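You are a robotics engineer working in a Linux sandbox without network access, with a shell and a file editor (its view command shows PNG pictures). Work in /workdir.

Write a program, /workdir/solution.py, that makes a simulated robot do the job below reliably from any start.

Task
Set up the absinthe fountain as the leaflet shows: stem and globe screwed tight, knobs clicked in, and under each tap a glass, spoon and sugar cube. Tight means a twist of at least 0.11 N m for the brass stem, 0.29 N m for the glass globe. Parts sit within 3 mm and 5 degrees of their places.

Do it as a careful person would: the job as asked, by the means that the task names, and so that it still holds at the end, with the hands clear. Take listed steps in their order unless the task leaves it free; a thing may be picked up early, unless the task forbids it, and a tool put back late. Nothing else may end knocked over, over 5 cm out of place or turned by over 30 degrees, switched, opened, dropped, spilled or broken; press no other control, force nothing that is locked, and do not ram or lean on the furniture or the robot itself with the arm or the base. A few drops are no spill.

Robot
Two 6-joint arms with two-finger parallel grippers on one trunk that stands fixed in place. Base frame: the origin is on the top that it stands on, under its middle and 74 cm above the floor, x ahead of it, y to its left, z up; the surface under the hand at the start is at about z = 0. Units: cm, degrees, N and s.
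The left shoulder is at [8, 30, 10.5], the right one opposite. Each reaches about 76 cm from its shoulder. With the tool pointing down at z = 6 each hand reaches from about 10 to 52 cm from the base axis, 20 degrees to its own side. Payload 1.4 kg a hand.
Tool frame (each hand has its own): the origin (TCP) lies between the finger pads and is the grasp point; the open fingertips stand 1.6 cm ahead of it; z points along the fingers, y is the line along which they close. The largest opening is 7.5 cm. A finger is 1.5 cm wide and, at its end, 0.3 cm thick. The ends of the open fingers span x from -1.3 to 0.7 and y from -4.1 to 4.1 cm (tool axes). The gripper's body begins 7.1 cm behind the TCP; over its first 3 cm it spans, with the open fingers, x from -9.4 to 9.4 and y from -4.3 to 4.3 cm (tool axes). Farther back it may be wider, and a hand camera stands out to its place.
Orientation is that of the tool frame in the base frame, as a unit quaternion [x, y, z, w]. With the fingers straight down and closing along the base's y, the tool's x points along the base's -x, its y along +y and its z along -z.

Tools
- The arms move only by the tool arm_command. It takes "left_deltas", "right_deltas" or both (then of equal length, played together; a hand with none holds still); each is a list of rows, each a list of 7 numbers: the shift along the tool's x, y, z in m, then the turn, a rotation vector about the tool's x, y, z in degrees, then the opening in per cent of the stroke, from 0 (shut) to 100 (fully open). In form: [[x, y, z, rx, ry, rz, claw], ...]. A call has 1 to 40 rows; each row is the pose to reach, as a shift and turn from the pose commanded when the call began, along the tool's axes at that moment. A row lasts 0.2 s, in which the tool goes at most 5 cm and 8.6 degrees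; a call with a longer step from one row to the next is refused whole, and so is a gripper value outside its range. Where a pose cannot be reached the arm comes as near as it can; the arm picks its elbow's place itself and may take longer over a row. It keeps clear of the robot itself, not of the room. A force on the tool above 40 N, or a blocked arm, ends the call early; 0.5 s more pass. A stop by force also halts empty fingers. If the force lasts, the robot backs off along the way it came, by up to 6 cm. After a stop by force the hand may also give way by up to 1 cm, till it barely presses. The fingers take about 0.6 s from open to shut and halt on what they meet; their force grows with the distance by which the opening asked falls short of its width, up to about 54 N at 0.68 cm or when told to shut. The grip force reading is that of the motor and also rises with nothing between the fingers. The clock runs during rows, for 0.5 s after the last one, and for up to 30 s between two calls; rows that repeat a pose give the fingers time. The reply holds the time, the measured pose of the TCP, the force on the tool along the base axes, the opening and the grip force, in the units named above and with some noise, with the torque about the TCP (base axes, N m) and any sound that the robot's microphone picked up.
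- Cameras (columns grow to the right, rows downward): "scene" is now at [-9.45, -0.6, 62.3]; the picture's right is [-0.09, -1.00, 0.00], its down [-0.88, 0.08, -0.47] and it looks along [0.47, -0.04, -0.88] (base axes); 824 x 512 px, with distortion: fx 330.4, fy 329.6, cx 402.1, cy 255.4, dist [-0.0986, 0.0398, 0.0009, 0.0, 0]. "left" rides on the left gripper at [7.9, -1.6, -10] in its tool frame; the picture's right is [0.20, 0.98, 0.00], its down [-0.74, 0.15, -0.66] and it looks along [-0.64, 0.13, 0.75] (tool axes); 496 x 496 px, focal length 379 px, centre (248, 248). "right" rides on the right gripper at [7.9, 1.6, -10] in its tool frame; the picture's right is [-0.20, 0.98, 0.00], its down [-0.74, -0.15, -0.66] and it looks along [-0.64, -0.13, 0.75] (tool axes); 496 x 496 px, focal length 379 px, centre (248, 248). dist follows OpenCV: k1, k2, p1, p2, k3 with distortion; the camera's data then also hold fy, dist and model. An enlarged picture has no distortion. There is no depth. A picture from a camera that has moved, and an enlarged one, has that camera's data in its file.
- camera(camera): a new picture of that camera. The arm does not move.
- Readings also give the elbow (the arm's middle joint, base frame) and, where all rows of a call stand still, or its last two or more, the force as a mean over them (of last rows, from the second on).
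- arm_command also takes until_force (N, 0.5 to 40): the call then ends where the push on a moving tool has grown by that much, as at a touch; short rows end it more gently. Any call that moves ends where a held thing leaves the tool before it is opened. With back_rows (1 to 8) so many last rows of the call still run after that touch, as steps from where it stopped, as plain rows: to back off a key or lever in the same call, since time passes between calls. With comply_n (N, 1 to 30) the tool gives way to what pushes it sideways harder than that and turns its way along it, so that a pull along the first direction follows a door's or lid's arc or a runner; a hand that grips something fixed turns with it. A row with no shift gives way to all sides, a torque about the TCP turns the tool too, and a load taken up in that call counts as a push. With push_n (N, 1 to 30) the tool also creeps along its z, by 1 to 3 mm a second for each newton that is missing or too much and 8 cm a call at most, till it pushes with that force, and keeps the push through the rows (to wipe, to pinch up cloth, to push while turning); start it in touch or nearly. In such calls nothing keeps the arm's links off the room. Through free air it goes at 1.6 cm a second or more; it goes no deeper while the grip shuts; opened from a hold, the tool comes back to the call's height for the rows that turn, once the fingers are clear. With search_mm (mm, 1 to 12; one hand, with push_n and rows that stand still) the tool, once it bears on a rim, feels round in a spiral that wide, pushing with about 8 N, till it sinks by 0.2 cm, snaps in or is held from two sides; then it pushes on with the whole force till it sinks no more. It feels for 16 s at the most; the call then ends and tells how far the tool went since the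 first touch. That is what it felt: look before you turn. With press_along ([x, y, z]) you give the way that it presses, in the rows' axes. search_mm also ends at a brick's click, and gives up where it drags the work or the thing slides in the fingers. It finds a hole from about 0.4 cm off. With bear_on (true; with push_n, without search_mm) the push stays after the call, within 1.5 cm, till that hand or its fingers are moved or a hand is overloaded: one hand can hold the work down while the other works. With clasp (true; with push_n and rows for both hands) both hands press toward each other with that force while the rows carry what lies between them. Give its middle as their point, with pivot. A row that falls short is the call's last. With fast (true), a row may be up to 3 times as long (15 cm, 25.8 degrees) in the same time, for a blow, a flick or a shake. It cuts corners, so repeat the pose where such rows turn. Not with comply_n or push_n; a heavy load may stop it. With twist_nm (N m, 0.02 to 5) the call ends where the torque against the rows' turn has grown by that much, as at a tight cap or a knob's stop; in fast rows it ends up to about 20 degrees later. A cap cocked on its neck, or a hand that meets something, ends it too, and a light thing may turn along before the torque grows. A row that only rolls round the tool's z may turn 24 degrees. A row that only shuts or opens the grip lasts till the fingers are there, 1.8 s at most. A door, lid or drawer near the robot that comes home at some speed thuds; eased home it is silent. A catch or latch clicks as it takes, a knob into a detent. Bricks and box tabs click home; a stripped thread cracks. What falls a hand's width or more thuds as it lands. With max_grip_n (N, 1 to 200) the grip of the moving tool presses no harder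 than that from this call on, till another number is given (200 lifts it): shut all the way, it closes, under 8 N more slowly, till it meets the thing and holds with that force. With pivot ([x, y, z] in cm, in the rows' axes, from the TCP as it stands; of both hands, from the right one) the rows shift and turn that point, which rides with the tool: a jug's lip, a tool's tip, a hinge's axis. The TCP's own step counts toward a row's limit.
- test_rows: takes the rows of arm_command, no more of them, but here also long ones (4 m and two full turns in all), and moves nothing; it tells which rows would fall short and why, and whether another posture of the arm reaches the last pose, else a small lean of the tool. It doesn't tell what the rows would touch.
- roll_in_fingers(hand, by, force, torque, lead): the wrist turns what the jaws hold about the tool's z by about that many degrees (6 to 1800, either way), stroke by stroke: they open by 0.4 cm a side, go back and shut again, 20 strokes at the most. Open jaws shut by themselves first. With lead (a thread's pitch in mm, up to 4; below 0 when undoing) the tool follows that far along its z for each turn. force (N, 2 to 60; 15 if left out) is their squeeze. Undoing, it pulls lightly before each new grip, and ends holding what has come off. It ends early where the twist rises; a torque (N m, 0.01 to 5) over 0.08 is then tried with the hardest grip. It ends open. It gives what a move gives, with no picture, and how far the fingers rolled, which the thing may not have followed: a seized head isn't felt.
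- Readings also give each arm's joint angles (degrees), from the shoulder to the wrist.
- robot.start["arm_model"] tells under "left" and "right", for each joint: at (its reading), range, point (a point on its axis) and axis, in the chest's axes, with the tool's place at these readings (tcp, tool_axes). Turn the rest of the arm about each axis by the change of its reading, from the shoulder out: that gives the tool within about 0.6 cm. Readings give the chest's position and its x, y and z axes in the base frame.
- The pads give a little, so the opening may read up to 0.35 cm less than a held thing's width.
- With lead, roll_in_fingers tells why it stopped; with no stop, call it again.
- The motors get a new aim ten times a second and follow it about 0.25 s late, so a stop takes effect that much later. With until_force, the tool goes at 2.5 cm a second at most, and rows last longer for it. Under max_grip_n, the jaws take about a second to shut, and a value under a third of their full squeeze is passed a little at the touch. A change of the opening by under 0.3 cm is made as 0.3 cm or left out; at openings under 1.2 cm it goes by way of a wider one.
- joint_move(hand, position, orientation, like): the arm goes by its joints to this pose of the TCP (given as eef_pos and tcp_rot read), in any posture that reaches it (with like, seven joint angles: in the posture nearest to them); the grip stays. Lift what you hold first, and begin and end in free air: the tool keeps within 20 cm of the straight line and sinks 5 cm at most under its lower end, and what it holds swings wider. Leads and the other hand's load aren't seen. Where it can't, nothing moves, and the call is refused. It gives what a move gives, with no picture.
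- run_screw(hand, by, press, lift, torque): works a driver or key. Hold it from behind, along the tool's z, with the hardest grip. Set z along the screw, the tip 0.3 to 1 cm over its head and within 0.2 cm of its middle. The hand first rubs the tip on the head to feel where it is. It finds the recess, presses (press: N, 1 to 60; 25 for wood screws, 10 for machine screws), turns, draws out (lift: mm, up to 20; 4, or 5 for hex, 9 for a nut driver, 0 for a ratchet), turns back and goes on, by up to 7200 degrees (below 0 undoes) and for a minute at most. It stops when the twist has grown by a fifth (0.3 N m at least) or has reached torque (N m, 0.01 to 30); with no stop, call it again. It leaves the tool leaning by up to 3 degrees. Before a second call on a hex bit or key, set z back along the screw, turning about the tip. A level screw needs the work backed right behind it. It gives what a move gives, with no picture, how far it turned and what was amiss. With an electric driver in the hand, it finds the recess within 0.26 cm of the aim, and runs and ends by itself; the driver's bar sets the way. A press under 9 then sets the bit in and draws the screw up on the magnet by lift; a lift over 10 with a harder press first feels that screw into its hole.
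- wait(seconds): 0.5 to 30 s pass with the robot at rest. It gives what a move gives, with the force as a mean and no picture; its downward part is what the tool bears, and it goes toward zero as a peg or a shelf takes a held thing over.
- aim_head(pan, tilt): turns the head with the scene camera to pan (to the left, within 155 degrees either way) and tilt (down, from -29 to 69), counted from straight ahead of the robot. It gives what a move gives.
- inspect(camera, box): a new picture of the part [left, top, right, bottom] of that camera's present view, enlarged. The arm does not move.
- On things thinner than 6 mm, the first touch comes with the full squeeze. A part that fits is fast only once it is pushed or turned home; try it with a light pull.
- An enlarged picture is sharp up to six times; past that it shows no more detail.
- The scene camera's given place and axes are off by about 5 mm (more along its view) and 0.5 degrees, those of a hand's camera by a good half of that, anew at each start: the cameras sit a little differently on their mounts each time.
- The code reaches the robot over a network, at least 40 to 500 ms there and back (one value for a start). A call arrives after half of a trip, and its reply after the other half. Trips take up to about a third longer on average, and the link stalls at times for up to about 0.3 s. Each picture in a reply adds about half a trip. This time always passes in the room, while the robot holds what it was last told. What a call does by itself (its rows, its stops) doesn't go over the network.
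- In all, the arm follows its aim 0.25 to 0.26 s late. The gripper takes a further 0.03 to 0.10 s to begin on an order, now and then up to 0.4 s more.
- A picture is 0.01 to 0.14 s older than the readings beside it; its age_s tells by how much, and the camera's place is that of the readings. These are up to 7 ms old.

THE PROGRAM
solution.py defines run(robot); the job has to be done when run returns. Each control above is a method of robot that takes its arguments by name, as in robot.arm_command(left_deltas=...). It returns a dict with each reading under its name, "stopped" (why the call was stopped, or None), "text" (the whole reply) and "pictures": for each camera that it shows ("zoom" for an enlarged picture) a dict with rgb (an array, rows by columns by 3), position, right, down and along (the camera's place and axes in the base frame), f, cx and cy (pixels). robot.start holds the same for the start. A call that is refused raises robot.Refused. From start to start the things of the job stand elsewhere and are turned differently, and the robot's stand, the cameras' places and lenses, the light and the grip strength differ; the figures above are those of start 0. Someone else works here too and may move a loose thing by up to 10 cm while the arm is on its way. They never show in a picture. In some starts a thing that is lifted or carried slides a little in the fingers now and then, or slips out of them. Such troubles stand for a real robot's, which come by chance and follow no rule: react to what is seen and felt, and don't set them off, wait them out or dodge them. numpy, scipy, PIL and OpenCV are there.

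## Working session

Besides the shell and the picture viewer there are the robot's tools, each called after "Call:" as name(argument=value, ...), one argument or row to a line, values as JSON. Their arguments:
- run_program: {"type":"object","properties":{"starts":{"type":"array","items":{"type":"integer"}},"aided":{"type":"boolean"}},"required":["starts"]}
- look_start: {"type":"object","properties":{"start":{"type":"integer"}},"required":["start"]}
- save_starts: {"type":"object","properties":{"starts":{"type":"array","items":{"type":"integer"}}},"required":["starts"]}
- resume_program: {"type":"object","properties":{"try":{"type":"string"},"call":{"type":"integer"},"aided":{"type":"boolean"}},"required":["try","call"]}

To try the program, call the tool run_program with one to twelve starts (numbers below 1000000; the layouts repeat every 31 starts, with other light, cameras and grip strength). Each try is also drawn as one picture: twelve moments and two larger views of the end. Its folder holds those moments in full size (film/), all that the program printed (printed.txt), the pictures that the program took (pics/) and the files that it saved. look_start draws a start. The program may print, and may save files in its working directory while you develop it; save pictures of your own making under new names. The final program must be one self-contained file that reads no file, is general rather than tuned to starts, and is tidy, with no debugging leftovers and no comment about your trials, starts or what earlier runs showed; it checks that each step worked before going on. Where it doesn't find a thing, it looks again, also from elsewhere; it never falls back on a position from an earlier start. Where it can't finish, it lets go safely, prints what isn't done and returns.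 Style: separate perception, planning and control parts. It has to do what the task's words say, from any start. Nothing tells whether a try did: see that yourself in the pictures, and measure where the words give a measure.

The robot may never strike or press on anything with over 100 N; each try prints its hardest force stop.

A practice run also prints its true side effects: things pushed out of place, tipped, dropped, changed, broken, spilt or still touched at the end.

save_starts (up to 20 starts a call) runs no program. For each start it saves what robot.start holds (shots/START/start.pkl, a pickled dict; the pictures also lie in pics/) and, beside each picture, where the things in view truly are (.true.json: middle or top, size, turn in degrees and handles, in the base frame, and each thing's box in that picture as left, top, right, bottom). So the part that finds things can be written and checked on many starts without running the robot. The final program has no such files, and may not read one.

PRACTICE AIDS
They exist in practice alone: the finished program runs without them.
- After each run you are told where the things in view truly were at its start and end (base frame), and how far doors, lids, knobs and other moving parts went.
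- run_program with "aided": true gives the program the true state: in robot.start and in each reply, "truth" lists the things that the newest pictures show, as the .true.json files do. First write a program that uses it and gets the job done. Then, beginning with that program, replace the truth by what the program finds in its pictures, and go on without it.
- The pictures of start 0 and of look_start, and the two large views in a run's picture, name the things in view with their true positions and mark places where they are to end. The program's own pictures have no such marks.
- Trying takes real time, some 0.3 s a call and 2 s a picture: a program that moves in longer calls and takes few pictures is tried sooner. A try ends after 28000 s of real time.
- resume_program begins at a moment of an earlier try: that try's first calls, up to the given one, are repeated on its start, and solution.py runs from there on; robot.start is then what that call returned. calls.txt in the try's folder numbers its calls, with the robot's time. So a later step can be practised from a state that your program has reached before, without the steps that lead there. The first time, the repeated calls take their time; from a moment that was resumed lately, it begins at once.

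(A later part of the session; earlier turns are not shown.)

```bash
cd /workdir; ls; wc -l src/*.py exp/*.py; cat src/00_head.py src/10_geometry.py src/20_shapes.py
```

```text
build.py
data
dev.py
exp
mont.py
pics
runs
shots
show_truth.py
solution.py
src
start0
    15 src/00_head.py
    99 src/10_geometry.py
   364 src/20_shapes.py
   323 src/30_vision.py
   125 src/40_arm.py
   137 src/45_room.py
    67 src/47_grasps.py
   159 src/50_rig.py
   172 src/55_hands.py
    87 src/kin0.py
    28 exp/e1.py
    28 exp/e2.py
    39 exp/e3.py
    39 exp/e4.py
    17 exp/e5.py
     9 exp/e6.py
    12 exp/f1.py
    22 exp/f2.py
    18 exp/f3.py
    50 exp/f4.py
    26 exp/f5.py
    22 exp/f6.py
    19 exp/g1.py
    25 exp/g2.py
     7 exp/g3.py
    16 exp/h1.py
    73 exp/harness.py
    32 exp/shapefit.py
    27 exp/v2.py
    18 exp/v3.py
    10 exp/v4.py
     9 exp/v5.py
  2094 total
"""Sets up the absinthe fountain with a two-armed robot.

The file has five parts: geometry, the shapes of the things, perception (outlines of known
shapes fitted to pictures), planning (kinematics, clearance, grasps, paths) and control (moves
steered by the cameras), followed by the leaflet's steps. Units are cm, degrees and N.
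"""
import functools
import itertools
import math

import cv2
import numpy as np
from scipy.sparse.csgraph import dijkstra
from scipy.spatial import ConvexHull
from scipy.spatial.transform import Rotation


# ------------------------------------------------------------------------------------------------
# Geometry
# ------------------------------------------------------------------------------------------------

UP = np.array([0.0, 0.0, 1.0])


def spin(axis, degrees):
    """4x4 turn about coordinate axis 0, 1 or 2; an array of angles gives an array of turns."""
    angle = np.radians(degrees)
    i, j = (axis + 1) % 3, (axis + 2) % 3
    T = np.zeros(np.shape(angle) + (4, 4))
    T[..., axis, axis] = T[..., 3, 3] = 1
    T[..., i, i] = T[..., j, j] = np.cos(angle)
    T[..., j, i] = np.sin(angle)
    T[..., i, j] = -np.sin(angle)
    return T


def rot_x(degrees):
    return spin(0, degrees)


def rot_y(degrees):
    return spin(1, degrees)


def rot_z(degrees):
    return spin(2, degrees)


def shift(x, y, z):
    T = np.zeros(np.broadcast(x, y, z).shape + (4, 4)) + np.eye(4)
    T[..., 0, 3], T[..., 1, 3], T[..., 2, 3] = x, y, z
    return T


def pose_of(rotation, position):
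    T = np.eye(4)
    T[:3, :3], T[:3, 3] = rotation, position
    return T


def inverse(T):
    return np.linalg.inv(T)


def apply(T, points):
    """Carries points by one pose or by a stack of poses."""
    points = np.asarray(points, float)
    if T.ndim == 2:
        return points @ T[:3, :3].T + T[:3, 3]
    return points @ np.swapaxes(T[..., :3, :3], -1, -2) + T[..., None, :3, 3]


def from_twist(twist):
    """Pose from a shift and a rotation vector in radians."""
    return pose_of(cv2.Rodrigues(np.array(twist[3:], float))[0], twist[:3])


def to_twist(T):
    return np.concatenate([T[:3, 3], Rotation.from_matrix(T[:3, :3]).as_rotvec()])


def gap(A, B):
    """Distance and angle between two poses."""
    cosine = (np.sum(A[:3, :3] * B[:3, :3]) - 1) / 2
    return norm(A[:3, 3] - B[:3, 3]), math.degrees(math.acos(min(1.0, max(-1.0, cosine))))


def norm(v):
    return np.linalg.norm(v, axis=-1)


def unit(v):
    v = np.asarray(v, float)
    return v / np.maximum(norm(v), 1e-12)[..., None]


def wrap(degrees, period=360):
    return (degrees + period / 2) % period - period / 2


def heading(v):
    return math.degrees(math.atan2(v[1], v[0]))


def lean(T):
    """Angle between a pose's z axis and the vertical."""
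    return math.degrees(math.acos(min(1.0, max(-1.0, T[2, 2]))))


def straight(A, B, step=2.0, turn=6.0):
    """Poses along the straight way from A (left out) to B."""
    twist = to_twist(inverse(A) @ B)
    count = int(max(norm(twist[:3]) / step, math.degrees(norm(twist[3:])) / turn)) + 1
    return [A @ from_twist(twist * i / count) for i in range(1, count + 1)]


# ------------------------------------------------------------------------------------------------
# Shapes
# ------------------------------------------------------------------------------------------------

# How the inside of an outline differs from what lies round it, as weights on log(R, G, B).
TINTS = {
    "none": (0.0, 0.0, 0.0),
    "brass": (0.45, 0.45, -0.9),
    "green": (-0.75, 0.85, -0.1),
    "white": (0.0, 0.35, 0.65),
    "steel": (-0.7, 0.1, 0.9),
    "clear": (-0.8, 0.0, 0.8),
    "dark": (-0.6, -0.4, -0.1),
    "wood": (0.7, 0.4, -0.4),
}
TINT_INDEX = {name: i for i, name in enumerate(TINTS)}
TINT_TABLE = np.array(list(TINTS.values()))
COMPASS = unit([way for way in itertools.product((-1, 0, 1), repeat=3) if any(way)])


class Convex:
    """A convex solid, kept as half spaces."""

    def __init__(self, points):
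        hull = ConvexHull(points)
        self.corners = hull.points[hull.vertices]
        self.planes = np.unique(hull.equations.round(4), axis=0)
        bevels = np.column_stack([COMPASS, -(self.corners @ COMPASS.T).max(0)])
        self.bevelled = np.vstack([self.planes, bevels]).T
        self.centre = (self.corners.min(0) + self.corners.max(0)) / 2
        self.radius = norm(self.corners - self.centre).max()

    def hides(self, points, eye):
        """Which of the points lie behind this solid as seen from the eye."""
        rays = eye - points
        along = np.clip(((self.centre - points) * rays).sum(1) / (rays * rays).sum(1), 0, 1)
        hidden = norm(points + along[:, None] * rays - self.centre) < self.radius
        if hidden.any():
            height = points[hidden] @ self.planes[:, :3].T + self.planes[:, 3] + 0.03
            rate = rays[hidden] @ self.planes[:, :3].T
            rate[np.abs(rate) < 1e-9] = 1e-9
            enter = np.where(rate < 0, -height / rate, 0).max(1)
            leave = np.where(rate > 0, -height / rate, 1).min(1)
            hidden[hidden] = np.maximum(enter, 0) < np.minimum(leave, 1)
        return hidden


def box_corners(x, y, z):
    return np.array(list(itertools.product(x, y, z)), float)


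def rod(a, b, radius, far_radius=None, sides=10):
    """Corners of a many-sided rod from a to b."""
    a, b = np.array(a, float), np.array(b, float)
    axis = unit(b - a)
    u = unit(np.cross(axis, [1, 0, 0] if abs(axis[0]) < 0.9 else [0, 1, 0]))
    angle = np.arange(sides) * 2 * np.pi / sides
    ring = np.outer(np.cos(angle), u) + np.outer(np.sin(angle), np.cross(axis, u))
    return np.vstack([a + radius * ring, b + (radius if far_radius is None else far_radius) * ring])


class Shape:
    """A rigid shape: its edges, its turned surfaces and the convex solids that fill it."""

    def __init__(self, spacing=0.12):
        self.spacing = spacing
        self.edges = np.zeros((0, 14))   # point, tangent, two face normals, tint, kind
        self.lathes = []
        self.solids = []

    def _add_edges(self, points, tangent, first, second, tint, kind):
        columns = [np.broadcast_to(c, points.shape) for c in (points, tangent, first, second)]
        tail = np.broadcast_to([TINT_INDEX[tint], kind], (len(points), 2))
        self.edges = np.vstack([self.edges, np.hstack(columns + [tail])])

    def _add_line(self, a, b, first, second, tint, kind):
        count = round(norm(b - a) / self.spacing)
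        if count:
            share = (np.arange(count)[:, None] + 0.5) / count
            self._add_edges(a + share * (b - a), unit(b - a), first, second, tint, kind)

    def solid(self, points):
        self.solids.append(Convex(points))
        return self

    def lathe(self, profile, tint, at=np.eye(4), filled=True, ends=True):
        """A turned surface. The (radius, height) profile runs upward along the outside."""
        profile = np.array(profile, float)
        self.lathes.append((profile, at, TINT_INDEX[tint]))
        steps = unit(np.diff(profile, axis=0))
        normals = np.column_stack([steps[:, 1], -steps[:, 0]])
        for i in range(1, len(profile) - 1) if ends else ():
            (radius, height), before, after = profile[i], normals[i - 1], normals[i]
            convex = before[0] * after[1] - before[1] * after[0] > 0
            sharp = before @ after < math.cos(math.radians(50))
            angle = np.linspace(0, 2 * np.pi, max(12, int(6.3 * radius / self.spacing)), False)
            out = np.column_stack([np.cos(angle), np.sin(angle), 0 * angle])
            turned = [v @ at[:3, :3].T for v in (np.cross(UP, out), before[0] * out + before[1] * UP,
                                                 after[0] * out + after[1] * UP)]
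            if convex or sharp:
                self._add_edges(apply(at, radius * out + height * UP), *turned, tint,
                                convex + 2 * sharp)
        for (r0, z0), (r1, z1) in zip(profile, profile[1:]) if filled else ():
            if z1 > z0 + 0.05:
                self.solid(apply(at, rod([0, 0, z0], [0, 0, z1], max(r0, 0.01), max(r1, 0.01), 12)))
        return self

    def plate(self, outline, low, high, tint):
        """A flat piece with a counter-clockwise outline, or a slot with a clockwise one."""
        ring = np.column_stack([outline, np.zeros(len(outline))])
        sides = np.cross(unit(np.roll(ring, -1, 0) - ring), UP)
        for a, b, side, before in zip(ring, np.roll(ring, -1, 0), sides, np.roll(sides, 1, 0)):
            self._add_line(a + high * UP, b + high * UP, side, UP, tint, 3)
            self._add_line(a + low * UP, b + low * UP, side, -UP, tint, 3)
            self._add_line(a + low * UP, a + high * UP, side, before, tint, 3)
        return self

    def block(self, points, tint):
        """The convex body round the points."""
        hull = ConvexHull(points)
        for i, (corners, others) in enumerate(zip(hull.simplices, hull.neighbors)):
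            for k, j in enumerate(others):
                first, second = hull.equations[i, :3], hull.equations[j, :3]
                if j > i and first @ second < 0.9999:
                    a, b = hull.points[np.delete(corners, k)]
                    self._add_line(a, b, first, second, tint, 1 + 2 * (first @ second < 0.6))
        return self.solid(points)

    def loft(self, sections, tint):
        """A body through counter-clockwise cross sections, given from its root to its free end."""
        sections = np.array(sections, float)
        for low, high in zip(sections, sections[1:]):
            across = np.roll(low + high, -1, 0) - (low + high)
            sides = unit(np.cross(across, high - low + np.roll(high - low, -1, 0)))
            for a, b, side, before in zip(low, high, sides, np.roll(sides, 1, 0)):
                self._add_line(a, b, side, before, tint, 1)
            self.solid(np.vstack([low, high]))
        for a, b, side in zip(high, np.roll(high, -1, 0), sides):
            self._add_line(a, b, side, UP, tint, 1)
        return self

    def corners(self):
        return np.vstack([solid.corners for solid in self.solids])

    def bounds(self):
        return np.array([self.corners.min(0), self.corners.max(0)])

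    def skin(self):
        """Points spread thinly through the shape."""
        points = np.vstack([self.corners] + [(s.corners[:, None] * k + s.corners * (1 - k)).reshape(-1, 3)
                                             for s in self.solids for k in (0.25, 0.5)])
        cell = max(0.8, min(self.bounds[1] - self.bounds[0]) / 4)
        return points[np.unique(np.round(points / cell), axis=0, return_index=True)[1]]

    def distance(self, points):
        """From points to the shape; never more than the true distance, and below zero inside."""
        return np.min([(points @ s.bevelled[:3] + s.bevelled[3]).max(-1) for s in self.solids], 0)

    def outline(self, eye):
        """Edges as seen from the eye: points, tangents, outward ways, tints, and which are rims."""
        e = self.edges
        sight = eye - e[:, :3]
        first, second = (sight * e[:, 6:9]).sum(1) > 0, (sight * e[:, 9:12]).sum(1) > 0
        rim = (first != second) & (e[:, 13] % 2 == 1)
        keep = rim | (first & second & (e[:, 13] >= 2))
        e = e[keep]
        rows = [np.column_stack([e[:, :6], e[:, 6:9] + e[:, 9:12], e[:, 12], rim[keep]])]
        for profile, at, tint in self.lathes:
            x, y, z = apply(inverse(at), eye)
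            for a, b in zip(profile, profile[1:]):
                count = round(norm(b - a) / self.spacing)
                nr, nz = unit([b[1] - a[1], a[0] - b[0]])
                if not count or nr < 0.05:
                    continue
                cosine = (a[0] - nz / nr * (z - a[1])) / max(math.hypot(x, y), 1e-6)
                for side in (1, -1) if abs(cosine) < 1 else ():
                    angle = math.atan2(y, x) + side * math.acos(cosine)
                    plane = np.array([[math.cos(angle), math.sin(angle), 0], UP]) @ at[:3, :3].T
                    row = np.empty((count, 11))
                    share = (np.arange(count)[:, None] + 0.5) / count
                    row[:, :3] = (a + share * (b - a)) @ plane + at[:3, 3]
                    row[:, 3:] = [*(unit(b - a) @ plane), *(np.array([nr, nz]) @ plane), tint, 1]
                    rows.append(row)
        return np.vstack(rows)


def mirrored(half):
    """Counter-clockwise outline from its right half, given from the bottom up."""
    return half + [(-x, y) for x, y in reversed(half)]


def rounded_box(x, y, z, radius):
    inner = box_corners(*[(a + radius, b - radius) for a, b in (x, y, z)])
    return (inner[:, None] + radius * COMPASS).reshape(-1, 3)


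SLAB_TOP, BOSS_TOP, STUD_TOP = 2.1, 4.0, 5.1   # heights on the base
RING_X = 9.8                                   # rings, from the base's middle
STEM_COLLAR, STEM_TOP = 12.25, 16.3
HUB_HEIGHT, SOCKET_X, SOCKET_TOP = 3.0, 7.5, 2.4
KNOB_PIN = 1.4
GLASS_HEIGHT, GLOBE_HEIGHT, LID_PLUG = 10.0, 11.2, 0.7
SPOON_THICKNESS, CUBE_SIZE = 0.2, 1.6
REST_HEIGHT, DISH_FLOOR = 1.6, 0.4


def base_shape():
    top = SLAB_TOP
    shape = Shape(0.2).block(rounded_box((-14, 14), (-5.75, 5.75), (0.3, top), 0.2), "white")
    shape.lathe([(0, top), (3.58, top), (3.58, 2.4), (1.82, 3.18), (1.6, BOSS_TOP), (0, BOSS_TOP)], "brass")
    shape.lathe([(0.35, BOSS_TOP), (0.35, STUD_TOP), (0, STUD_TOP)], "brass")
    for x in (-RING_X, RING_X):
        shape.lathe([(2.9, top), (3.2, top), (3.2, 2.5), (2.9, 2.5), (2.9, top), (3.2, top)], "brass",
                    shift(x, 0, 0), filled=False)
    return shape


def stem_shape():
    return Shape().lathe([(0, 0), (1.58, 0), (1.49, 1.35), (0.89, 2.25), (1.22, 5.1), (1.21, 9.5),
                          (0.88, 11.05), (1.47, 11.77), (1.47, STEM_COLLAR), (0.58, STEM_COLLAR),
                          (0.58, 15.1), (0.36, 15.25), (0.36, STEM_TOP), (0, STEM_TOP)], "brass")


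def crossarm_shape():
    shape = Shape().lathe([(0, 0), (1.64, 0), (1.64, HUB_HEIGHT), (0.61, HUB_HEIGHT), (0.61, 2.5)], "brass")
    for turn in (rot_z(0), rot_z(180)):
        shape.lathe([(0, 0.2), (0.55, 0.2), (0.99, 0.6), (0.99, SOCKET_TOP), (0.46, SOCKET_TOP),
                     (0.46, 2)], "brass", turn @ shift(SOCKET_X, 0, 0))
        tube = turn @ shift(0, 0, 1.2) @ rot_y(90)
        shape.lathe([(0.48, 1.6), (0.48, SOCKET_X - 1)], "brass", tube, ends=False)
        shape.lathe([(0.28, SOCKET_X + 1), (0.28, 9.5)], "brass", tube, ends=False)
        shape.lathe([(0, 0.25), (0.28, 0.25), (0.28, 0.9)], "brass", turn @ shift(RING_X, 0, 0))
    return shape


def knob_shape():
    shape = Shape(0.06)
    shape.lathe([(0, 0), (0.28, 0), (0.38, 0.17), (0.38, KNOB_PIN), (0.78, KNOB_PIN), (0.78, 1.8),
                 (0.7, 1.8)], "brass")
    return shape.lathe([(0.7, 1.8), (0.87, 2.15), (0.86, 3.3), (0.65, 3.55), (0, 3.6)], "green")


def glass_shape():
    return Shape().lathe([(0, 0), (2.48, 0), (2.48, 0.3), (0.76, 0.92), (0.72, 2.5), (1.18, 3.3),
                          (1.87, 4.1), (2.1, 5.5), (2.5, 7.8), (2.9, GLASS_HEIGHT),
                          (0, GLASS_HEIGHT)], "green")


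def globe_shape():
    shape = Shape().lathe([(0, 0), (2.12, 0), (1.9, 1.6), (1.5, 1.6)], "brass")
    shape.lathe([(1.9, 1.6), (3.1, 2.2), (3.9, 2.9), (4.3, 3.6), (4.77, 5.4), (4.72, 6.3), (4.15, 7.9),
                 (3.5, 8.5), (2.54, 9.2), (2.54, 9.7)], "clear")
    return shape.lathe([(2.5, 9.7), (2.68, 9.7), (2.68, GLOBE_HEIGHT), (0, GLOBE_HEIGHT)], "brass")


def lid_shape():
    return Shape(0.1).lathe([(0, 0), (2.22, 0), (2.22, LID_PLUG), (2.8, LID_PLUG), (2.8, 1.0),
                             (1.7, 1.7), (0.5, 2.1), (0.78, 2.55), (0.75, 3.5), (0.54, 3.8), (0, 3.8)],
                            "brass")


def spoon_shape():
    """The origin is under the middle of the slots; the tip points along y."""
    handle = [(0.3, -8.92), (0.54, -8.6), (0.4, -4.0)]
    blade = [(0.4, -4.0), (1.7, -3.1), (1.78, -2.7), (1.52, 2.4), (1.35, 2.8), (0.15, 4.17)]
    shape = Shape(0.1).plate(mirrored(handle + blade[1:]), 0, SPOON_THICKNESS, "steel")
    for x, y in itertools.product((-0.9, 0, 0.9), (-1.8, -0.1, 1.6)):
        slot = [(x - 0.13, y - 0.6), (x - 0.13, y + 0.6), (x + 0.13, y + 0.6), (x + 0.13, y - 0.6)]
        shape.plate(slot, SPOON_THICKNESS - 0.01, SPOON_THICKNESS, "none")
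    for half in (handle, blade):
        shape.solid([(x, y, z) for x, y in mirrored(half) for z in (0, SPOON_THICKNESS)])
    return shape


def cube_shape():
    return Shape(0.08).block(box_corners((-0.78, 0.78), (-0.78, 0.78), (0.02, 1.58)), "white")


def rest_shape():
    shape = Shape(0.15).block(box_corners((-3.4, 3.4), (-0.5, 0.5), (0, 0.8)), "wood")
    for x in (-3.9, 3.9):
        shape.block(box_corners((x - 0.5, x + 0.5), (-4.8, 4.8), (0, REST_HEIGHT)), "wood")
    return shape


def dish_shape():
    half = [(4.3, -3.5), (4.8, -3.3), (5, -2.8), (5, 2.8), (4.8, 3.3), (4.3, 3.5)]
    shape = Shape(0.15).plate(mirrored(half), 0, 0.8, "dark")
    for x, y, z in (((-5, 5), (-3.5, 3.5), DISH_FLOOR), ((-5, 5), (-3.5, -3), 0.8), ((-5, 5), (3, 3.5), 0.8),
                    ((-5, -4.5), (-3.5, 3.5), 0.8), ((4.5, 5), (-3.5, 3.5), 0.8)):
        shape.solid(box_corners(x, y, (0, z)))
    return shape


def leaflet_shape():
    """The board faces toward -x; the origin is under the middle of its lower edge."""
    shape = Shape(0.5).block([(x, y, z) for x, z in ((0, 0.3), (0.2, 0.2), (13.4, 26.5), (13.6, 26.4))
                              for y in (-21, 21)], "white")
    return shape.solid([(x, y, z) for x, z in ((1, 0), (19.3, 0), (14, 26)) for y in (-20.8, 20.8)])


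def pick_block_shape():
    shape = Shape(0.25).block(box_corners((-10, 10), (-2.25, 2.25), (0, 2.6)), "wood")
    return shape.solid(box_corners((-9, 9), (-0.9, 0.9), (2.6, 13.2)))


SHAPES = {"base": base_shape(), "stem": stem_shape(), "crossarm": crossarm_shape(),
          "knob": knob_shape(), "glass": glass_shape(), "globe": globe_shape(), "lid": lid_shape(),
          "spoon": spoon_shape(), "cube": cube_shape(), "rest": rest_shape(), "dish": dish_shape(),
          "block": Shape(0.15).block(box_corners((-5, 5), (-1.8, 1.8), (0, 2)), "wood"),
          "leaflet": leaflet_shape(), "pick block": pick_block_shape()}

# Cross sections of a finger in the tool frame: z, the two limits of x, and the two limits of y
# counted from the gripping face.
FINGER = np.array([[-6.5, 0.78, -9.4, 0.6, 2.7], [-5, 0.78, -6.7, 0.42, 2.3], [-3, 0.79, -4.41, 0.19, 1.47],
                   [-1.5, 0.8, -3.08, 0.1, 0.8], [0, 0.76, -1.72, 0.01, 0.53], [1, 0.76, -0.85, 0, 0.34],
                   [1.6, 0.7, -0.35, 0.01, 0.28]])
OPENING = 7.5


@functools.cache
def fingers_shape(width):
    shape = Shape(0.1)
    for side in (1, -1):
        shape.loft([[(x, side * (width / 2 + y), z) for x, y in ((a, c), (a, d), (b, d), (b, c))][::side]
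                    for z, a, b, c, d in FINGER[1:]], "dark")
    return shape


@functools.cache
def finger_balls(width):
    """Balls (x, y, z, radius) that fill both fingers."""
    balls = []
    for z in (1.45, 1.0, 0.5, -0.1, -0.9, -1.8, -2.9, -4.1, -5.4):
        front, back, inner, outer = (np.interp(z, FINGER[:, 0], FINGER[:, i]) for i in range(1, 5))
        radius = (outer - inner) / 2
        for x in np.linspace(front - radius, back + radius, int((front - back) / (3.2 * radius)) + 1):
            balls += [(x, side * (width / 2 + inner + radius), z, radius) for side in (1, -1)]
    return np.array(balls)


def hand_balls(side):
    """Balls that fill the gripper's body, its motor and its camera."""
    body = [(x, y, -7.8, 1.8) for x in (-8.2, -5.6, -3, -0.4) for y in (-4, -1.4, 1.4, 4)]
    motor = [(-4.4, 0, z, 3.6) for z in (-11.5, -14.5, -17.5, -20)] + [(-8.3, 0, -10.2, 2)]
    stalk = [(x, -0.15 * side * (x + 2), -12.3, 1.1) for x in (0.5, 2.8, 5.1)]
    return np.array(body + motor + stalk + [(8.7, -1.75 * side, -11.3, 2.5)])


def hand_shape(side):
    shape = Shape().solid(box_corners((-9.4, 0.9), (-5, 5), (-9, -6.2)))
    shape.solid(rod((-4.4, 0, -9), (-4.4, 0, -20), 3.2))
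    shape.solid(rod((-1.6, 0, -12.5), (7, -1.5 * side, -12), 0.7))
    return shape.solid(rod((8.7, -1.75 * side, -13.2), (8.7, -1.75 * side, -9.8), 2))


# The links of an arm as rods in their own frames: link, one end, the other end, radius.
LINKS = [(1, (0, 0, 0), (0, 0, 26.4), 4.3), (2, (0, 0, 0), (-6, 0, 3), 4.8),
         (2, (-6, 0, 0), (-6, 0, 24.5), 3.8), (3, (0, 0, 0), (0, 0, 7.4), 4.3)]
```

```bash
cd /workdir; cat src/30_vision.py src/40_arm.py
```

```text
# ------------------------------------------------------------------------------------------------
# Perception: fitting outlines to pictures
# ------------------------------------------------------------------------------------------------

def scatter(spread, at=np.eye(4)):
    """Covariance of a pose from spreads (cm, then degrees) along and about the axes of `at`."""
    spread = np.repeat(spread, 3) if len(spread) == 2 else np.array(spread, float)
    R = at[:3, :3]
    carry = np.block([[R, np.cross(at[:3, 3], R.T).T], [0 * R, R]])
    carry = carry * np.maximum(spread * np.repeat([1, np.pi / 180], 3), 1e-5)
    return carry @ carry.T


class Frame:
    """A pose relative to a parent frame. With a spread (cm and degrees) a fit may change it."""

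    def __init__(self, pose=np.eye(4), spread=None, parent=None):
        self.parent = parent
        self.reset(pose, spread)

    def reset(self, pose=None, spread=None):
        self.pose = self.expected = self.pose if pose is None else pose
        self.posterior = self.covariance = scatter(spread) if np.ndim(spread) == 1 else spread

    @property
    def world(self):
        return self.pose if self.parent is None else self.parent.world @ self.pose

    def chain(self):
        """The frames that a fit may change, from this one up."""
        above = self.parent.chain() if self.parent else []
        return above if self.covariance is None else [self] + above


class Thing:
    """A shape at a frame."""

    def __init__(self, kind, frame, shape=None):
        self.kind, self.frame, self.shape = kind, frame, shape or SHAPES[kind]

    @property
    def pose(self):
        return self.frame.world

    @property
    def position(self):
        return self.frame.world[:3, 3]

    @property
    def middle(self):
        return apply(self.pose, self.shape.bounds.mean(0))

    def corners(self):
        return apply(self.pose, self.shape.corners)


def stand(thing, pose, slide, turn, parent=None):
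    """Says that a thing rests at about this pose: it may be off sideways and about the vertical."""
    thing.frame.parent = parent
    thing.frame.reset(pose if parent is None else inverse(parent.world) @ pose)
    level = inverse(pose) @ shift(*thing.middle)
    thing.frame.reset(spread=scatter((slide, slide, 0.02, 0.15, 0.15, turn), level))


def camera_pose(picture):
    axes = np.column_stack([picture["right"], picture["down"], picture["along"]])
    u, _, v = np.linalg.svd(axes)
    return pose_of(u @ v, picture["position"])


class View:
    """A picture without distortion, taken from a camera frame."""

    def __init__(self, picture, frame, blockers=()):
        self.frame, self.blockers = frame, list(blockers)
        self.rgb = np.ascontiguousarray(picture["rgb"])
        self.f, self.centre = float(picture["f"]), np.array([picture["cx"], picture["cy"]], float)
        self.size = np.array(self.rgb.shape[1::-1])
        self._blurred, self._slopes = {}, {}

    def blurred(self, sigma):
        if sigma not in self._blurred:
            self._blurred[sigma] = cv2.GaussianBlur(self.rgb.astype(np.float32), (0, 0), sigma)
        return self._blurred[sigma]

    def project(self, points):
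        """Pixels and depths of points."""
        local = apply(inverse(self.frame.world), points)
        depth = local[..., 2]
        return self.f * local[..., :2] / np.maximum(depth, 1e-3)[..., None] + self.centre, depth

    def pixel_rates(self, points):
        """How the pixels of points change as the points move: one 2x3 matrix a point."""
        pixels, depth = self.project(points)
        axes = self.frame.world[:3, :3].T
        rates = self.f * axes[:2] - (pixels - self.centre)[:, :, None] * axes[2]
        return rates / np.maximum(depth, 1e-3)[:, None, None]

    def inside(self, pixels, margin=0):
        return ((pixels > margin) & (pixels < self.size - margin)).all(-1)

    def on_level(self, pixels, height):
        """Where the rays through pixels meet a level plane."""
        T = self.frame.world
        flat = (np.asarray(pixels, float) - self.centre) / self.f
        rays = np.concatenate([flat, np.ones(flat.shape[:-1] + (1,))], -1) @ T[:3, :3].T
        return T[:3, 3] + rays * (height - T[2, 3]) / np.minimum(rays[..., 2:], -1e-3)

    def sample(self, image, pixels):
        spots = (pixels - 0.5).astype(np.float32)
        return cv2.remap(image, spots[..., 0], spots[..., 1], cv2.INTER_LINEAR,
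                         borderMode=cv2.BORDER_REPLICATE)

    def slopes(self, tint, sigma):
        """Gradient of a tint across the picture, squashed to lengths under one."""
        if (tint, sigma) not in self._slopes:
            weights = TINT_TABLE[tint] if tint else np.full(3, 0.33)
            level = np.log(self.blurred(1.0) + 20) @ weights.astype(np.float32)
            slope = np.dstack([cv2.Sobel(level, cv2.CV_32F, *d, scale=1 / 8) for d in ((1, 0), (0, 1))])
            length = np.sqrt((slope * slope).sum(2, keepdims=True))
            slope *= length / (length * length + 0.022 ** 2)
            slope = cv2.GaussianBlur(slope, (0, 0), sigma) * (0.6 + 0.45 * sigma)
            self._slopes[tint, sigma] = slope / np.maximum(1, norm(slope))[..., None]
        return self._slopes[tint, sigma]

    def edge_strength(self, pixels, normals, tints, sigma):
        """How well the picture shows edges with these outward normals at these pixels."""
        strength = np.zeros(pixels.shape[:-1], np.float32)
        for tint in np.unique(tints):
            chosen = tints == tint
            slope = self.sample(self.slopes(tint, sigma), pixels[:, chosen])
            across = -(slope * normals[..., chosen, :]).sum(-1)
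            lengthwise = np.abs(slope[..., 0] * normals[..., chosen, 1]
                                - slope[..., 1] * normals[..., chosen, 0])
            strength[:, chosen] = np.maximum((across if tint else 0.5 * np.abs(across))
                                             - 0.7 * lengthwise, 0)
        return strength * self.inside(pixels)


def hidden_by(things, points, eye):
    hidden = np.zeros(len(points), bool)
    for thing in things:
        back = inverse(thing.pose)
        local, local_eye = apply(back, points), apply(back, eye)
        for solid in thing.shape.solids:
            hidden |= solid.hides(local, local_eye)
    return hidden


class Trace:
    """The visible outline of one thing in one view, and the picture's edges near it."""

    def __init__(self, view, thing, others, limit=260):
        self.view, self.thing = view, thing
        T, eye = thing.pose, view.frame.world[:3, 3]
        rows = thing.shape.outline(apply(inverse(T), eye))
        pixels, depth = view.project(apply(T, rows[:, :3]))
        whole = max(len(rows), 1)
        rows = rows[view.inside(pixels, 3) & (depth > 2)]
        share = len(rows) / whole
        rows = rows[np.linspace(0, len(rows) - 1, min(len(rows), 2 * limit)).astype(int)]
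        rows = rows[~hidden_by([thing], apply(T, rows[:, :3]), eye)]
        bare = max(len(rows), 1)
        blockers = [t for t in others if t is not thing] + view.blockers
        rows = rows[~hidden_by(blockers, apply(T, rows[:, :3]), eye)]
        self.visible = share * len(rows) / bare
        rows = rows[np.linspace(0, len(rows) - 1, min(len(rows), limit)).astype(int)]
        self.local, self.rim = rows[:, :3], rows[:, 10] > 0
        self.tints = np.where(self.rim, rows[:, 9], 0).astype(int)
        rates = view.pixel_rates(self.points())
        tangent = unit(np.einsum("nij,nj->ni", rates, rows[:, 3:6] @ T[:3, :3].T))
        outward = np.einsum("nij,nj->ni", rates, rows[:, 6:9] @ T[:3, :3].T)
        self.normals = tangent[:, ::-1] * [1, -1]
        self.normals *= np.where((self.normals * outward).sum(1) < 0, -1, 1)[:, None]
        self.scale = view.f / max(norm(self.points().mean(0) - eye), 1) if len(rows) else 1
        self.noise = math.hypot(0.55, 0.018 * self.scale)
        self.support = 0.0

    def __len__(self):
        return len(self.local)

    def points(self):
        return apply(self.thing.pose, self.local)

    def find_edges(self, reach):
        """Notes the four best edges along each normal, within so many pixels."""
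        step = max(1.0, reach / 24)
        offsets = np.arange(-math.ceil(reach / step) - 3, math.ceil(reach / step) + 4) * step
        self.anchors = self.view.project(self.points())[0]
        line = self.anchors[:, None] + offsets[:, None] * self.normals[:, None]
        image = self.view.blurred(0.7 if step < 1.5 else 1.5)
        side = (self.normals[:, ::-1] * [1, -1])[:, None] * step
        colours = sum(self.view.sample(image, line + k * side) for k in (-2.5, -1, 1, 2.5)) / 4
        change = (colours[:, :-2] - colours[:, 2:]) / (cv2.blur(colours, (9, 1))[:, 1:-1] + 20)
        light = change.mean(2, keepdims=True)
        strength = np.sqrt((0.55 * light[..., 0]) ** 2 + ((change - light) ** 2).sum(2))
        tinted = (change * TINT_TABLE[self.tints][:, None]).sum(2)
        strength = strength + 0.8 * np.maximum(tinted, 0)
        a, b, c = strength[:, :-2], strength[:, 1:-1], strength[:, 2:]
        fitting = np.clip(0.45 + 1.6 * tinted[:, 1:-1] / (b + 1e-6), 0.15, 1)
        quality = ((b > a) & (b >= c)) * b * b / (b * b + 0.06 ** 2) * fitting
        quality *= self.view.inside(line[:, 2:-2], 1) * np.sqrt(b / (b.max(1, keepdims=True) + 1e-6))
        where = offsets[2:-2] + step * 0.5 * (a - c) / np.minimum(a - 2 * b + c, -1e-6)
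        best = np.argsort(-quality, axis=1)[:, :4]
        self.offsets = np.take_along_axis(where, best, 1)
        self.quality = np.take_along_axis(quality, best, 1)

    def misses(self, width):
        """Distance from each outline point to its edge, and the trust in that edge."""
        moved = ((self.view.project(self.points())[0] - self.anchors) * self.normals).sum(1)
        miss = self.offsets - moved[:, None]
        likely = self.quality * np.exp(-0.5 * (miss / width) ** 2)
        total = likely.sum(1)
        return (likely * miss).sum(1) / (total + 1e-9), total / (total + 0.12)


class Fit:
    """Moves the free frames of views and things until the outlines lie on the pictures' edges.

    The pairs of view and thing are taken in turn, each searched for only as far as the earlier
    ones leave it uncertain. A pair whose outline the picture does not bear out is left out.
    """

    def __init__(self, pairs, others=(), least_support=0.45):
        self.others = list({id(t): t for t in list(others) + [t for _, t in pairs]}.values())
        frames = [f for view, thing in pairs for f in view.frame.chain() + thing.frame.chain()]
        self.frames = list({id(f): f for f in frames}.values())
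        self.prior = np.zeros((6 * len(self.frames),) * 2)
        for i, frame in enumerate(self.frames):
            self.prior[6 * i:6 * i + 6, 6 * i:6 * i + 6] = np.linalg.inv(frame.covariance)
        self.covariance = np.linalg.inv(self.prior)
        self.traces = []
        self.random = np.random.default_rng(0)
        for view, thing in pairs:
            self._take_up(view, thing, least_support)
        self.traces = [Trace(t.view, t.thing, self.others) for t in self.traces]
        self.traces = [t for t in self.traces if len(t) >= 12]
        for trace in self.traces:
            trace.find_edges(4 * trace.noise + 2)
        self._settle(self.traces, (1.6, 1.3, 1.1, 1.1))
        for i, frame in enumerate(self.frames):
            frame.posterior = self.covariance[6 * i:6 * i + 6, 6 * i:6 * i + 6]

    def support(self, thing, view=None):
        """The best share of a thing's outline that a picture bore out."""
        return max([t.support for t in self.traces if t.thing is thing and view in (None, t.view)],
                   default=0.0)

    def _rates(self, trace):
        """How the outline's pixels change with each free frame."""
        points = trace.points()
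        pixel = trace.view.pixel_rates(points)
        rates = np.zeros((len(points), 2, 6 * len(self.frames)))
        for sign, owner in ((1, trace.thing.frame), (-1, trace.view.frame)):
            for frame in owner.chain():
                T, i = frame.world, 6 * self.frames.index(frame)
                rates[:, :, i:i + 3] += sign * pixel @ T[:3, :3]
                rates[:, :, i + 3:i + 6] += sign * np.cross((points - T[:3, 3])[:, None], pixel) @ T[:3, :3]
        return rates

    def _move(self, step):
        for i, frame in enumerate(self.frames):
            frame.pose = frame.pose @ from_twist(step[6 * i:6 * i + 6])

    def _search(self, trace):
        """Tries many poses within the present uncertainty and moves to the best one."""
        pick = np.linspace(0, len(trace) - 1, min(len(trace), 110)).astype(int)
        root = np.linalg.cholesky(self.covariance + 1e-12 * np.eye(len(self.covariance)))
        rates = self._rates(trace)[pick] @ root / math.sqrt(len(pick))
        _, sizes, ways = np.linalg.svd(rates.reshape(-1, len(root)), full_matrices=False)
        used = sizes > 0.8
        if not used.any() or sizes[0] < 1.5 * trace.noise:
            return
        sizes, ways = sizes[used], ways[used]
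        moves = (rates @ ways.T * math.sqrt(len(pick))).reshape(-1, len(sizes)).T
        pixels = trace.view.project(trace.points()[pick])[0]
        best, width = np.zeros((1, len(sizes))), np.full(len(sizes), 1.25)
        sigmas = [s for s in (12, 6, 3, 1.5) if s < max(sizes[0] / 2, 2)]
        for sigma in sigmas + sigmas[-1:]:
            count = 1500 if len(best) == 1 and sizes[0] > 6 else 600
            trials = best[np.arange(count) % len(best)]
            trials[len(best):] += width * self.random.normal(size=trials[len(best):].shape)
            spots = pixels + (trials @ moves).reshape(count, -1, 2)
            score = trace.view.edge_strength(spots, trace.normals[pick], trace.tints[pick], sigma)
            score = score.mean(1) - 0.006 * (trials * trials).sum(1)
            best, width = trials[np.argsort(-score)[:12]], np.minimum(0.8 * sigma / sizes, 0.6)
        self._move(root @ ways.T @ best[0])

    def _settle(self, traces, widths):
        """Least-squares steps with edges trusted within these multiples of their noise."""
        for width in widths:
            matrix = self.prior.copy()
            drift = [to_twist(inverse(f.expected) @ f.pose) for f in self.frames]
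            pull = -self.prior @ np.concatenate(drift or [[]])
            for trace in traces:
                miss, trust = trace.misses(trace.noise * (width if trace is traces[-1] else min(width, 2)))
                trace.support = float(trust[trace.rim].mean()) if trace.rim.any() else 0.0
                rates = (self._rates(trace) * trace.normals[:, :, None]).sum(1)
                weight = trust * min(1, 40 / len(trace)) / trace.noise ** 2
                matrix += rates.T @ (weight[:, None] * rates)
                pull += rates.T @ (weight * miss)
            self.covariance = np.linalg.inv(matrix)
            self._move(self.covariance @ pull)

    def _take_up(self, view, thing, least_support):
        before, covariance = [f.pose for f in self.frames], self.covariance
        trace = Trace(view, thing, self.others)
        if len(trace) >= 12:
            self._search(trace)
        for widths in ((5, 3.5, 2.5, 2), (2.5, 1.8, 1.4, 1.2, 1.2)):
            trace = Trace(view, thing, self.others)
            if len(trace) < 12:
                break
            trace.find_edges(2.5 * widths[0] * trace.noise)
            self._settle(self.traces + [trace], widths)
        if len(trace) >= 12 and trace.support >= least_support:
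            self.traces.append(trace)
        else:
            self.covariance = covariance
            for frame, pose in zip(self.frames, before):
                frame.pose = pose


# ------------------------------------------------------------------------------------------------
# Planning: the arms
# ------------------------------------------------------------------------------------------------

LOWER = np.array([-140, -88, 22, -88, -88, -118.0])
UPPER = np.array([140, 118, 175, 88, 88, 118.0])
RAISED = np.array([0, -10, 80, 40, 0, 0.0])
PARKED = np.array([0, -24, 76, -14, 0, 0.0])
UPPER_ARM, FOREARM, WRIST = np.array([0, 0, 26.4]), np.array([-6, 0, 24.5]), np.array([0, 0, 7.4])
TOOL = np.array([4.4, 0, 16.63])

# How far an arm may be off its readings: its foot's place and lean, then its six joints.
ARM_SPREAD = np.array([0.8, 0.6, 0.4, 0.5, 0.7, 0.3, 0.6, 0.6, 0.8, 2.2, 1.5, 2.0])
ARM_PLAY = np.diag(np.square([0.08] * 3 + [math.radians(0.25)] * 3))


def link_frames(foot, q):
    """The frames of the six links and of the tool, for any number of postures."""
    q = np.moveaxis(np.asarray(q, float), -1, 0)
    joints = [rot_z(q[0]), shift(2, 0, 0) @ rot_y(q[1]), shift(*UPPER_ARM) @ rot_y(q[2]),
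              shift(*FOREARM) @ rot_y(q[3]), shift(*WRIST) @ rot_x(q[4]), rot_z(q[5]), shift(*TOOL)]
    return list(itertools.accumulate(joints, np.matmul, initial=foot))[1:]


def joint_angles(T):
    """The postures that put the tool at poses given from the arm's foot; NaN where there is none."""
    wrist = T[..., :3, 3] - T[..., :3, :3] @ TOOL
    swing = np.degrees(np.arctan2(wrist[..., 1], wrist[..., 0]))
    M = rot_z(-swing) @ T
    pitch = (np.arctan2(M[..., 0, 2], M[..., 2, 2]) + 1) % (2 * np.pi) - 1
    out = norm(wrist[..., :2])
    ahead, high = out - 2 - WRIST[2] * np.sin(pitch), wrist[..., 2] - WRIST[2] * np.cos(pitch)
    a, b = norm(UPPER_ARM), norm(FOREARM)
    cosine = (ahead ** 2 + high ** 2 - a * a - b * b) / (2 * a * b)
    bend = np.arccos(np.where((np.abs(cosine) < 1) & (out > 8), cosine, np.nan))
    shoulder = np.arctan2(ahead, high) - np.arctan2(b * np.sin(bend), a + b * np.cos(bend))
    elbow = bend + math.atan2(-FOREARM[0], FOREARM[2])
    rest = [shoulder, elbow, pitch - shoulder - elbow, -np.arcsin(np.clip(M[..., 1, 2], -1, 1)),
            np.arctan2(M[..., 1, 0], M[..., 1, 1])]
    return np.stack([swing] + [np.degrees(angle) for angle in rest], -1)


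def joint_room(q):
    """Degrees left to the nearest joint limit; below zero for a posture that cannot be taken."""
    return np.nan_to_num(np.minimum(q - LOWER, UPPER - q).min(-1), nan=-99)


class Arm:
    """One arm: its readings, and what the cameras have shown about where it truly is."""

    def __init__(self, name, side):
        self.name, self.side = name, side
        self.foot = shift(6, 30 * side, 10.5)
        self.error, self.doubt = np.zeros(len(ARM_SPREAD)), np.diag(ARM_SPREAD ** 2)
        self.slack = np.eye(4)
        self.frame = Frame()
        self.lens = Frame(parent=self.frame)
        self.q = self.reading = self.width = self.held = None
        self.opening = OPENING
        self.hand = Thing("hand", self.frame, hand_shape(side))
        self.link_shapes = [Shape().solid(rod(a - 0.7 * r * unit(np.subtract(b, a)),
                                              b + 0.7 * r * unit(np.subtract(b, a)), r))
                            for _, a, b, r in LINKS]

    def read(self, reply):
        j, sign = reply[self.name + "_joint angles"], -self.side
        self.q = np.array([sign * j[0], j[1], j[3], j[4], sign * (j[5] - 90), sign * j[6]])
        self.reading = pose_of(Rotation.from_quat(reply[self.name + "_tcp_rot"]).as_matrix(),
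                               reply[self.name + "_eef_pos"])
        self.width = reply[self.name + "_width"]
        self.frame.reset(self.present())

    def true_foot(self, error):
        return self.foot @ from_twist(np.concatenate([error[:3], np.radians(error[3:6])]))

    def links(self, q):
        frames = link_frames(self.true_foot(self.error), q + self.error[6:])
        return frames[:-1] + [frames[-1] @ self.slack]

    def tool(self, q):
        """Where the tool truly is when the joints read q."""
        return self.links(q)[-1]

    def as_read(self, q):
        return link_frames(self.foot, q)[-1]

    def present(self):
        """The tool's true pose now. Its reading is finer than those of the joints."""
        return self.tool(self.q) @ inverse(self.as_read(self.q)) @ self.reading

    def solve(self, T):
        return joint_angles(inverse(self.true_foot(self.error)) @ T @ inverse(self.slack)) - self.error[6:]

    def _sensitivity(self):
        back = inverse(self.tool(self.q))
        nudged = [self.error + 0.01 * way for way in np.eye(len(self.error))]
        return np.column_stack([to_twist(back @ link_frames(self.true_foot(e), self.q + e[6:])[-1]) / 0.01
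                                for e in nudged])

    def loosen(self):
        """Frees the tool's frame for a fit, as far as it is in doubt."""
        self.slack = np.eye(4)
        J = self._sensitivity()
        self.frame.reset(self.present(), J @ self.doubt @ J.T + ARM_PLAY)

    def learn(self):
        """Takes what a fit made of the tool's frame into the arm's model."""
        frame = self.frame
        gain = self.doubt @ self._sensitivity().T @ np.linalg.inv(frame.covariance)
        self.error = self.error + gain @ to_twist(inverse(frame.expected) @ frame.pose)
        self.doubt = self.doubt - gain @ (frame.covariance - frame.posterior) @ gain.T
        self.doubt = self.doubt + np.diag((0.02 * ARM_SPREAD) ** 2)
        self.slack = inverse(self.present()) @ frame.pose
        frame.reset()

    def fingers(self):
        return Thing("fingers", self.frame, fingers_shape(round(self.width, 1)))

    def body(self):
        """The arm as it stands now, as things."""
        frames = self.links(self.q)
        return [self.hand, self.fingers()] + [Thing("link", Frame(frames[link[0]]), shape)
                                              for link, shape in zip(LINKS, self.link_shapes)]
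```

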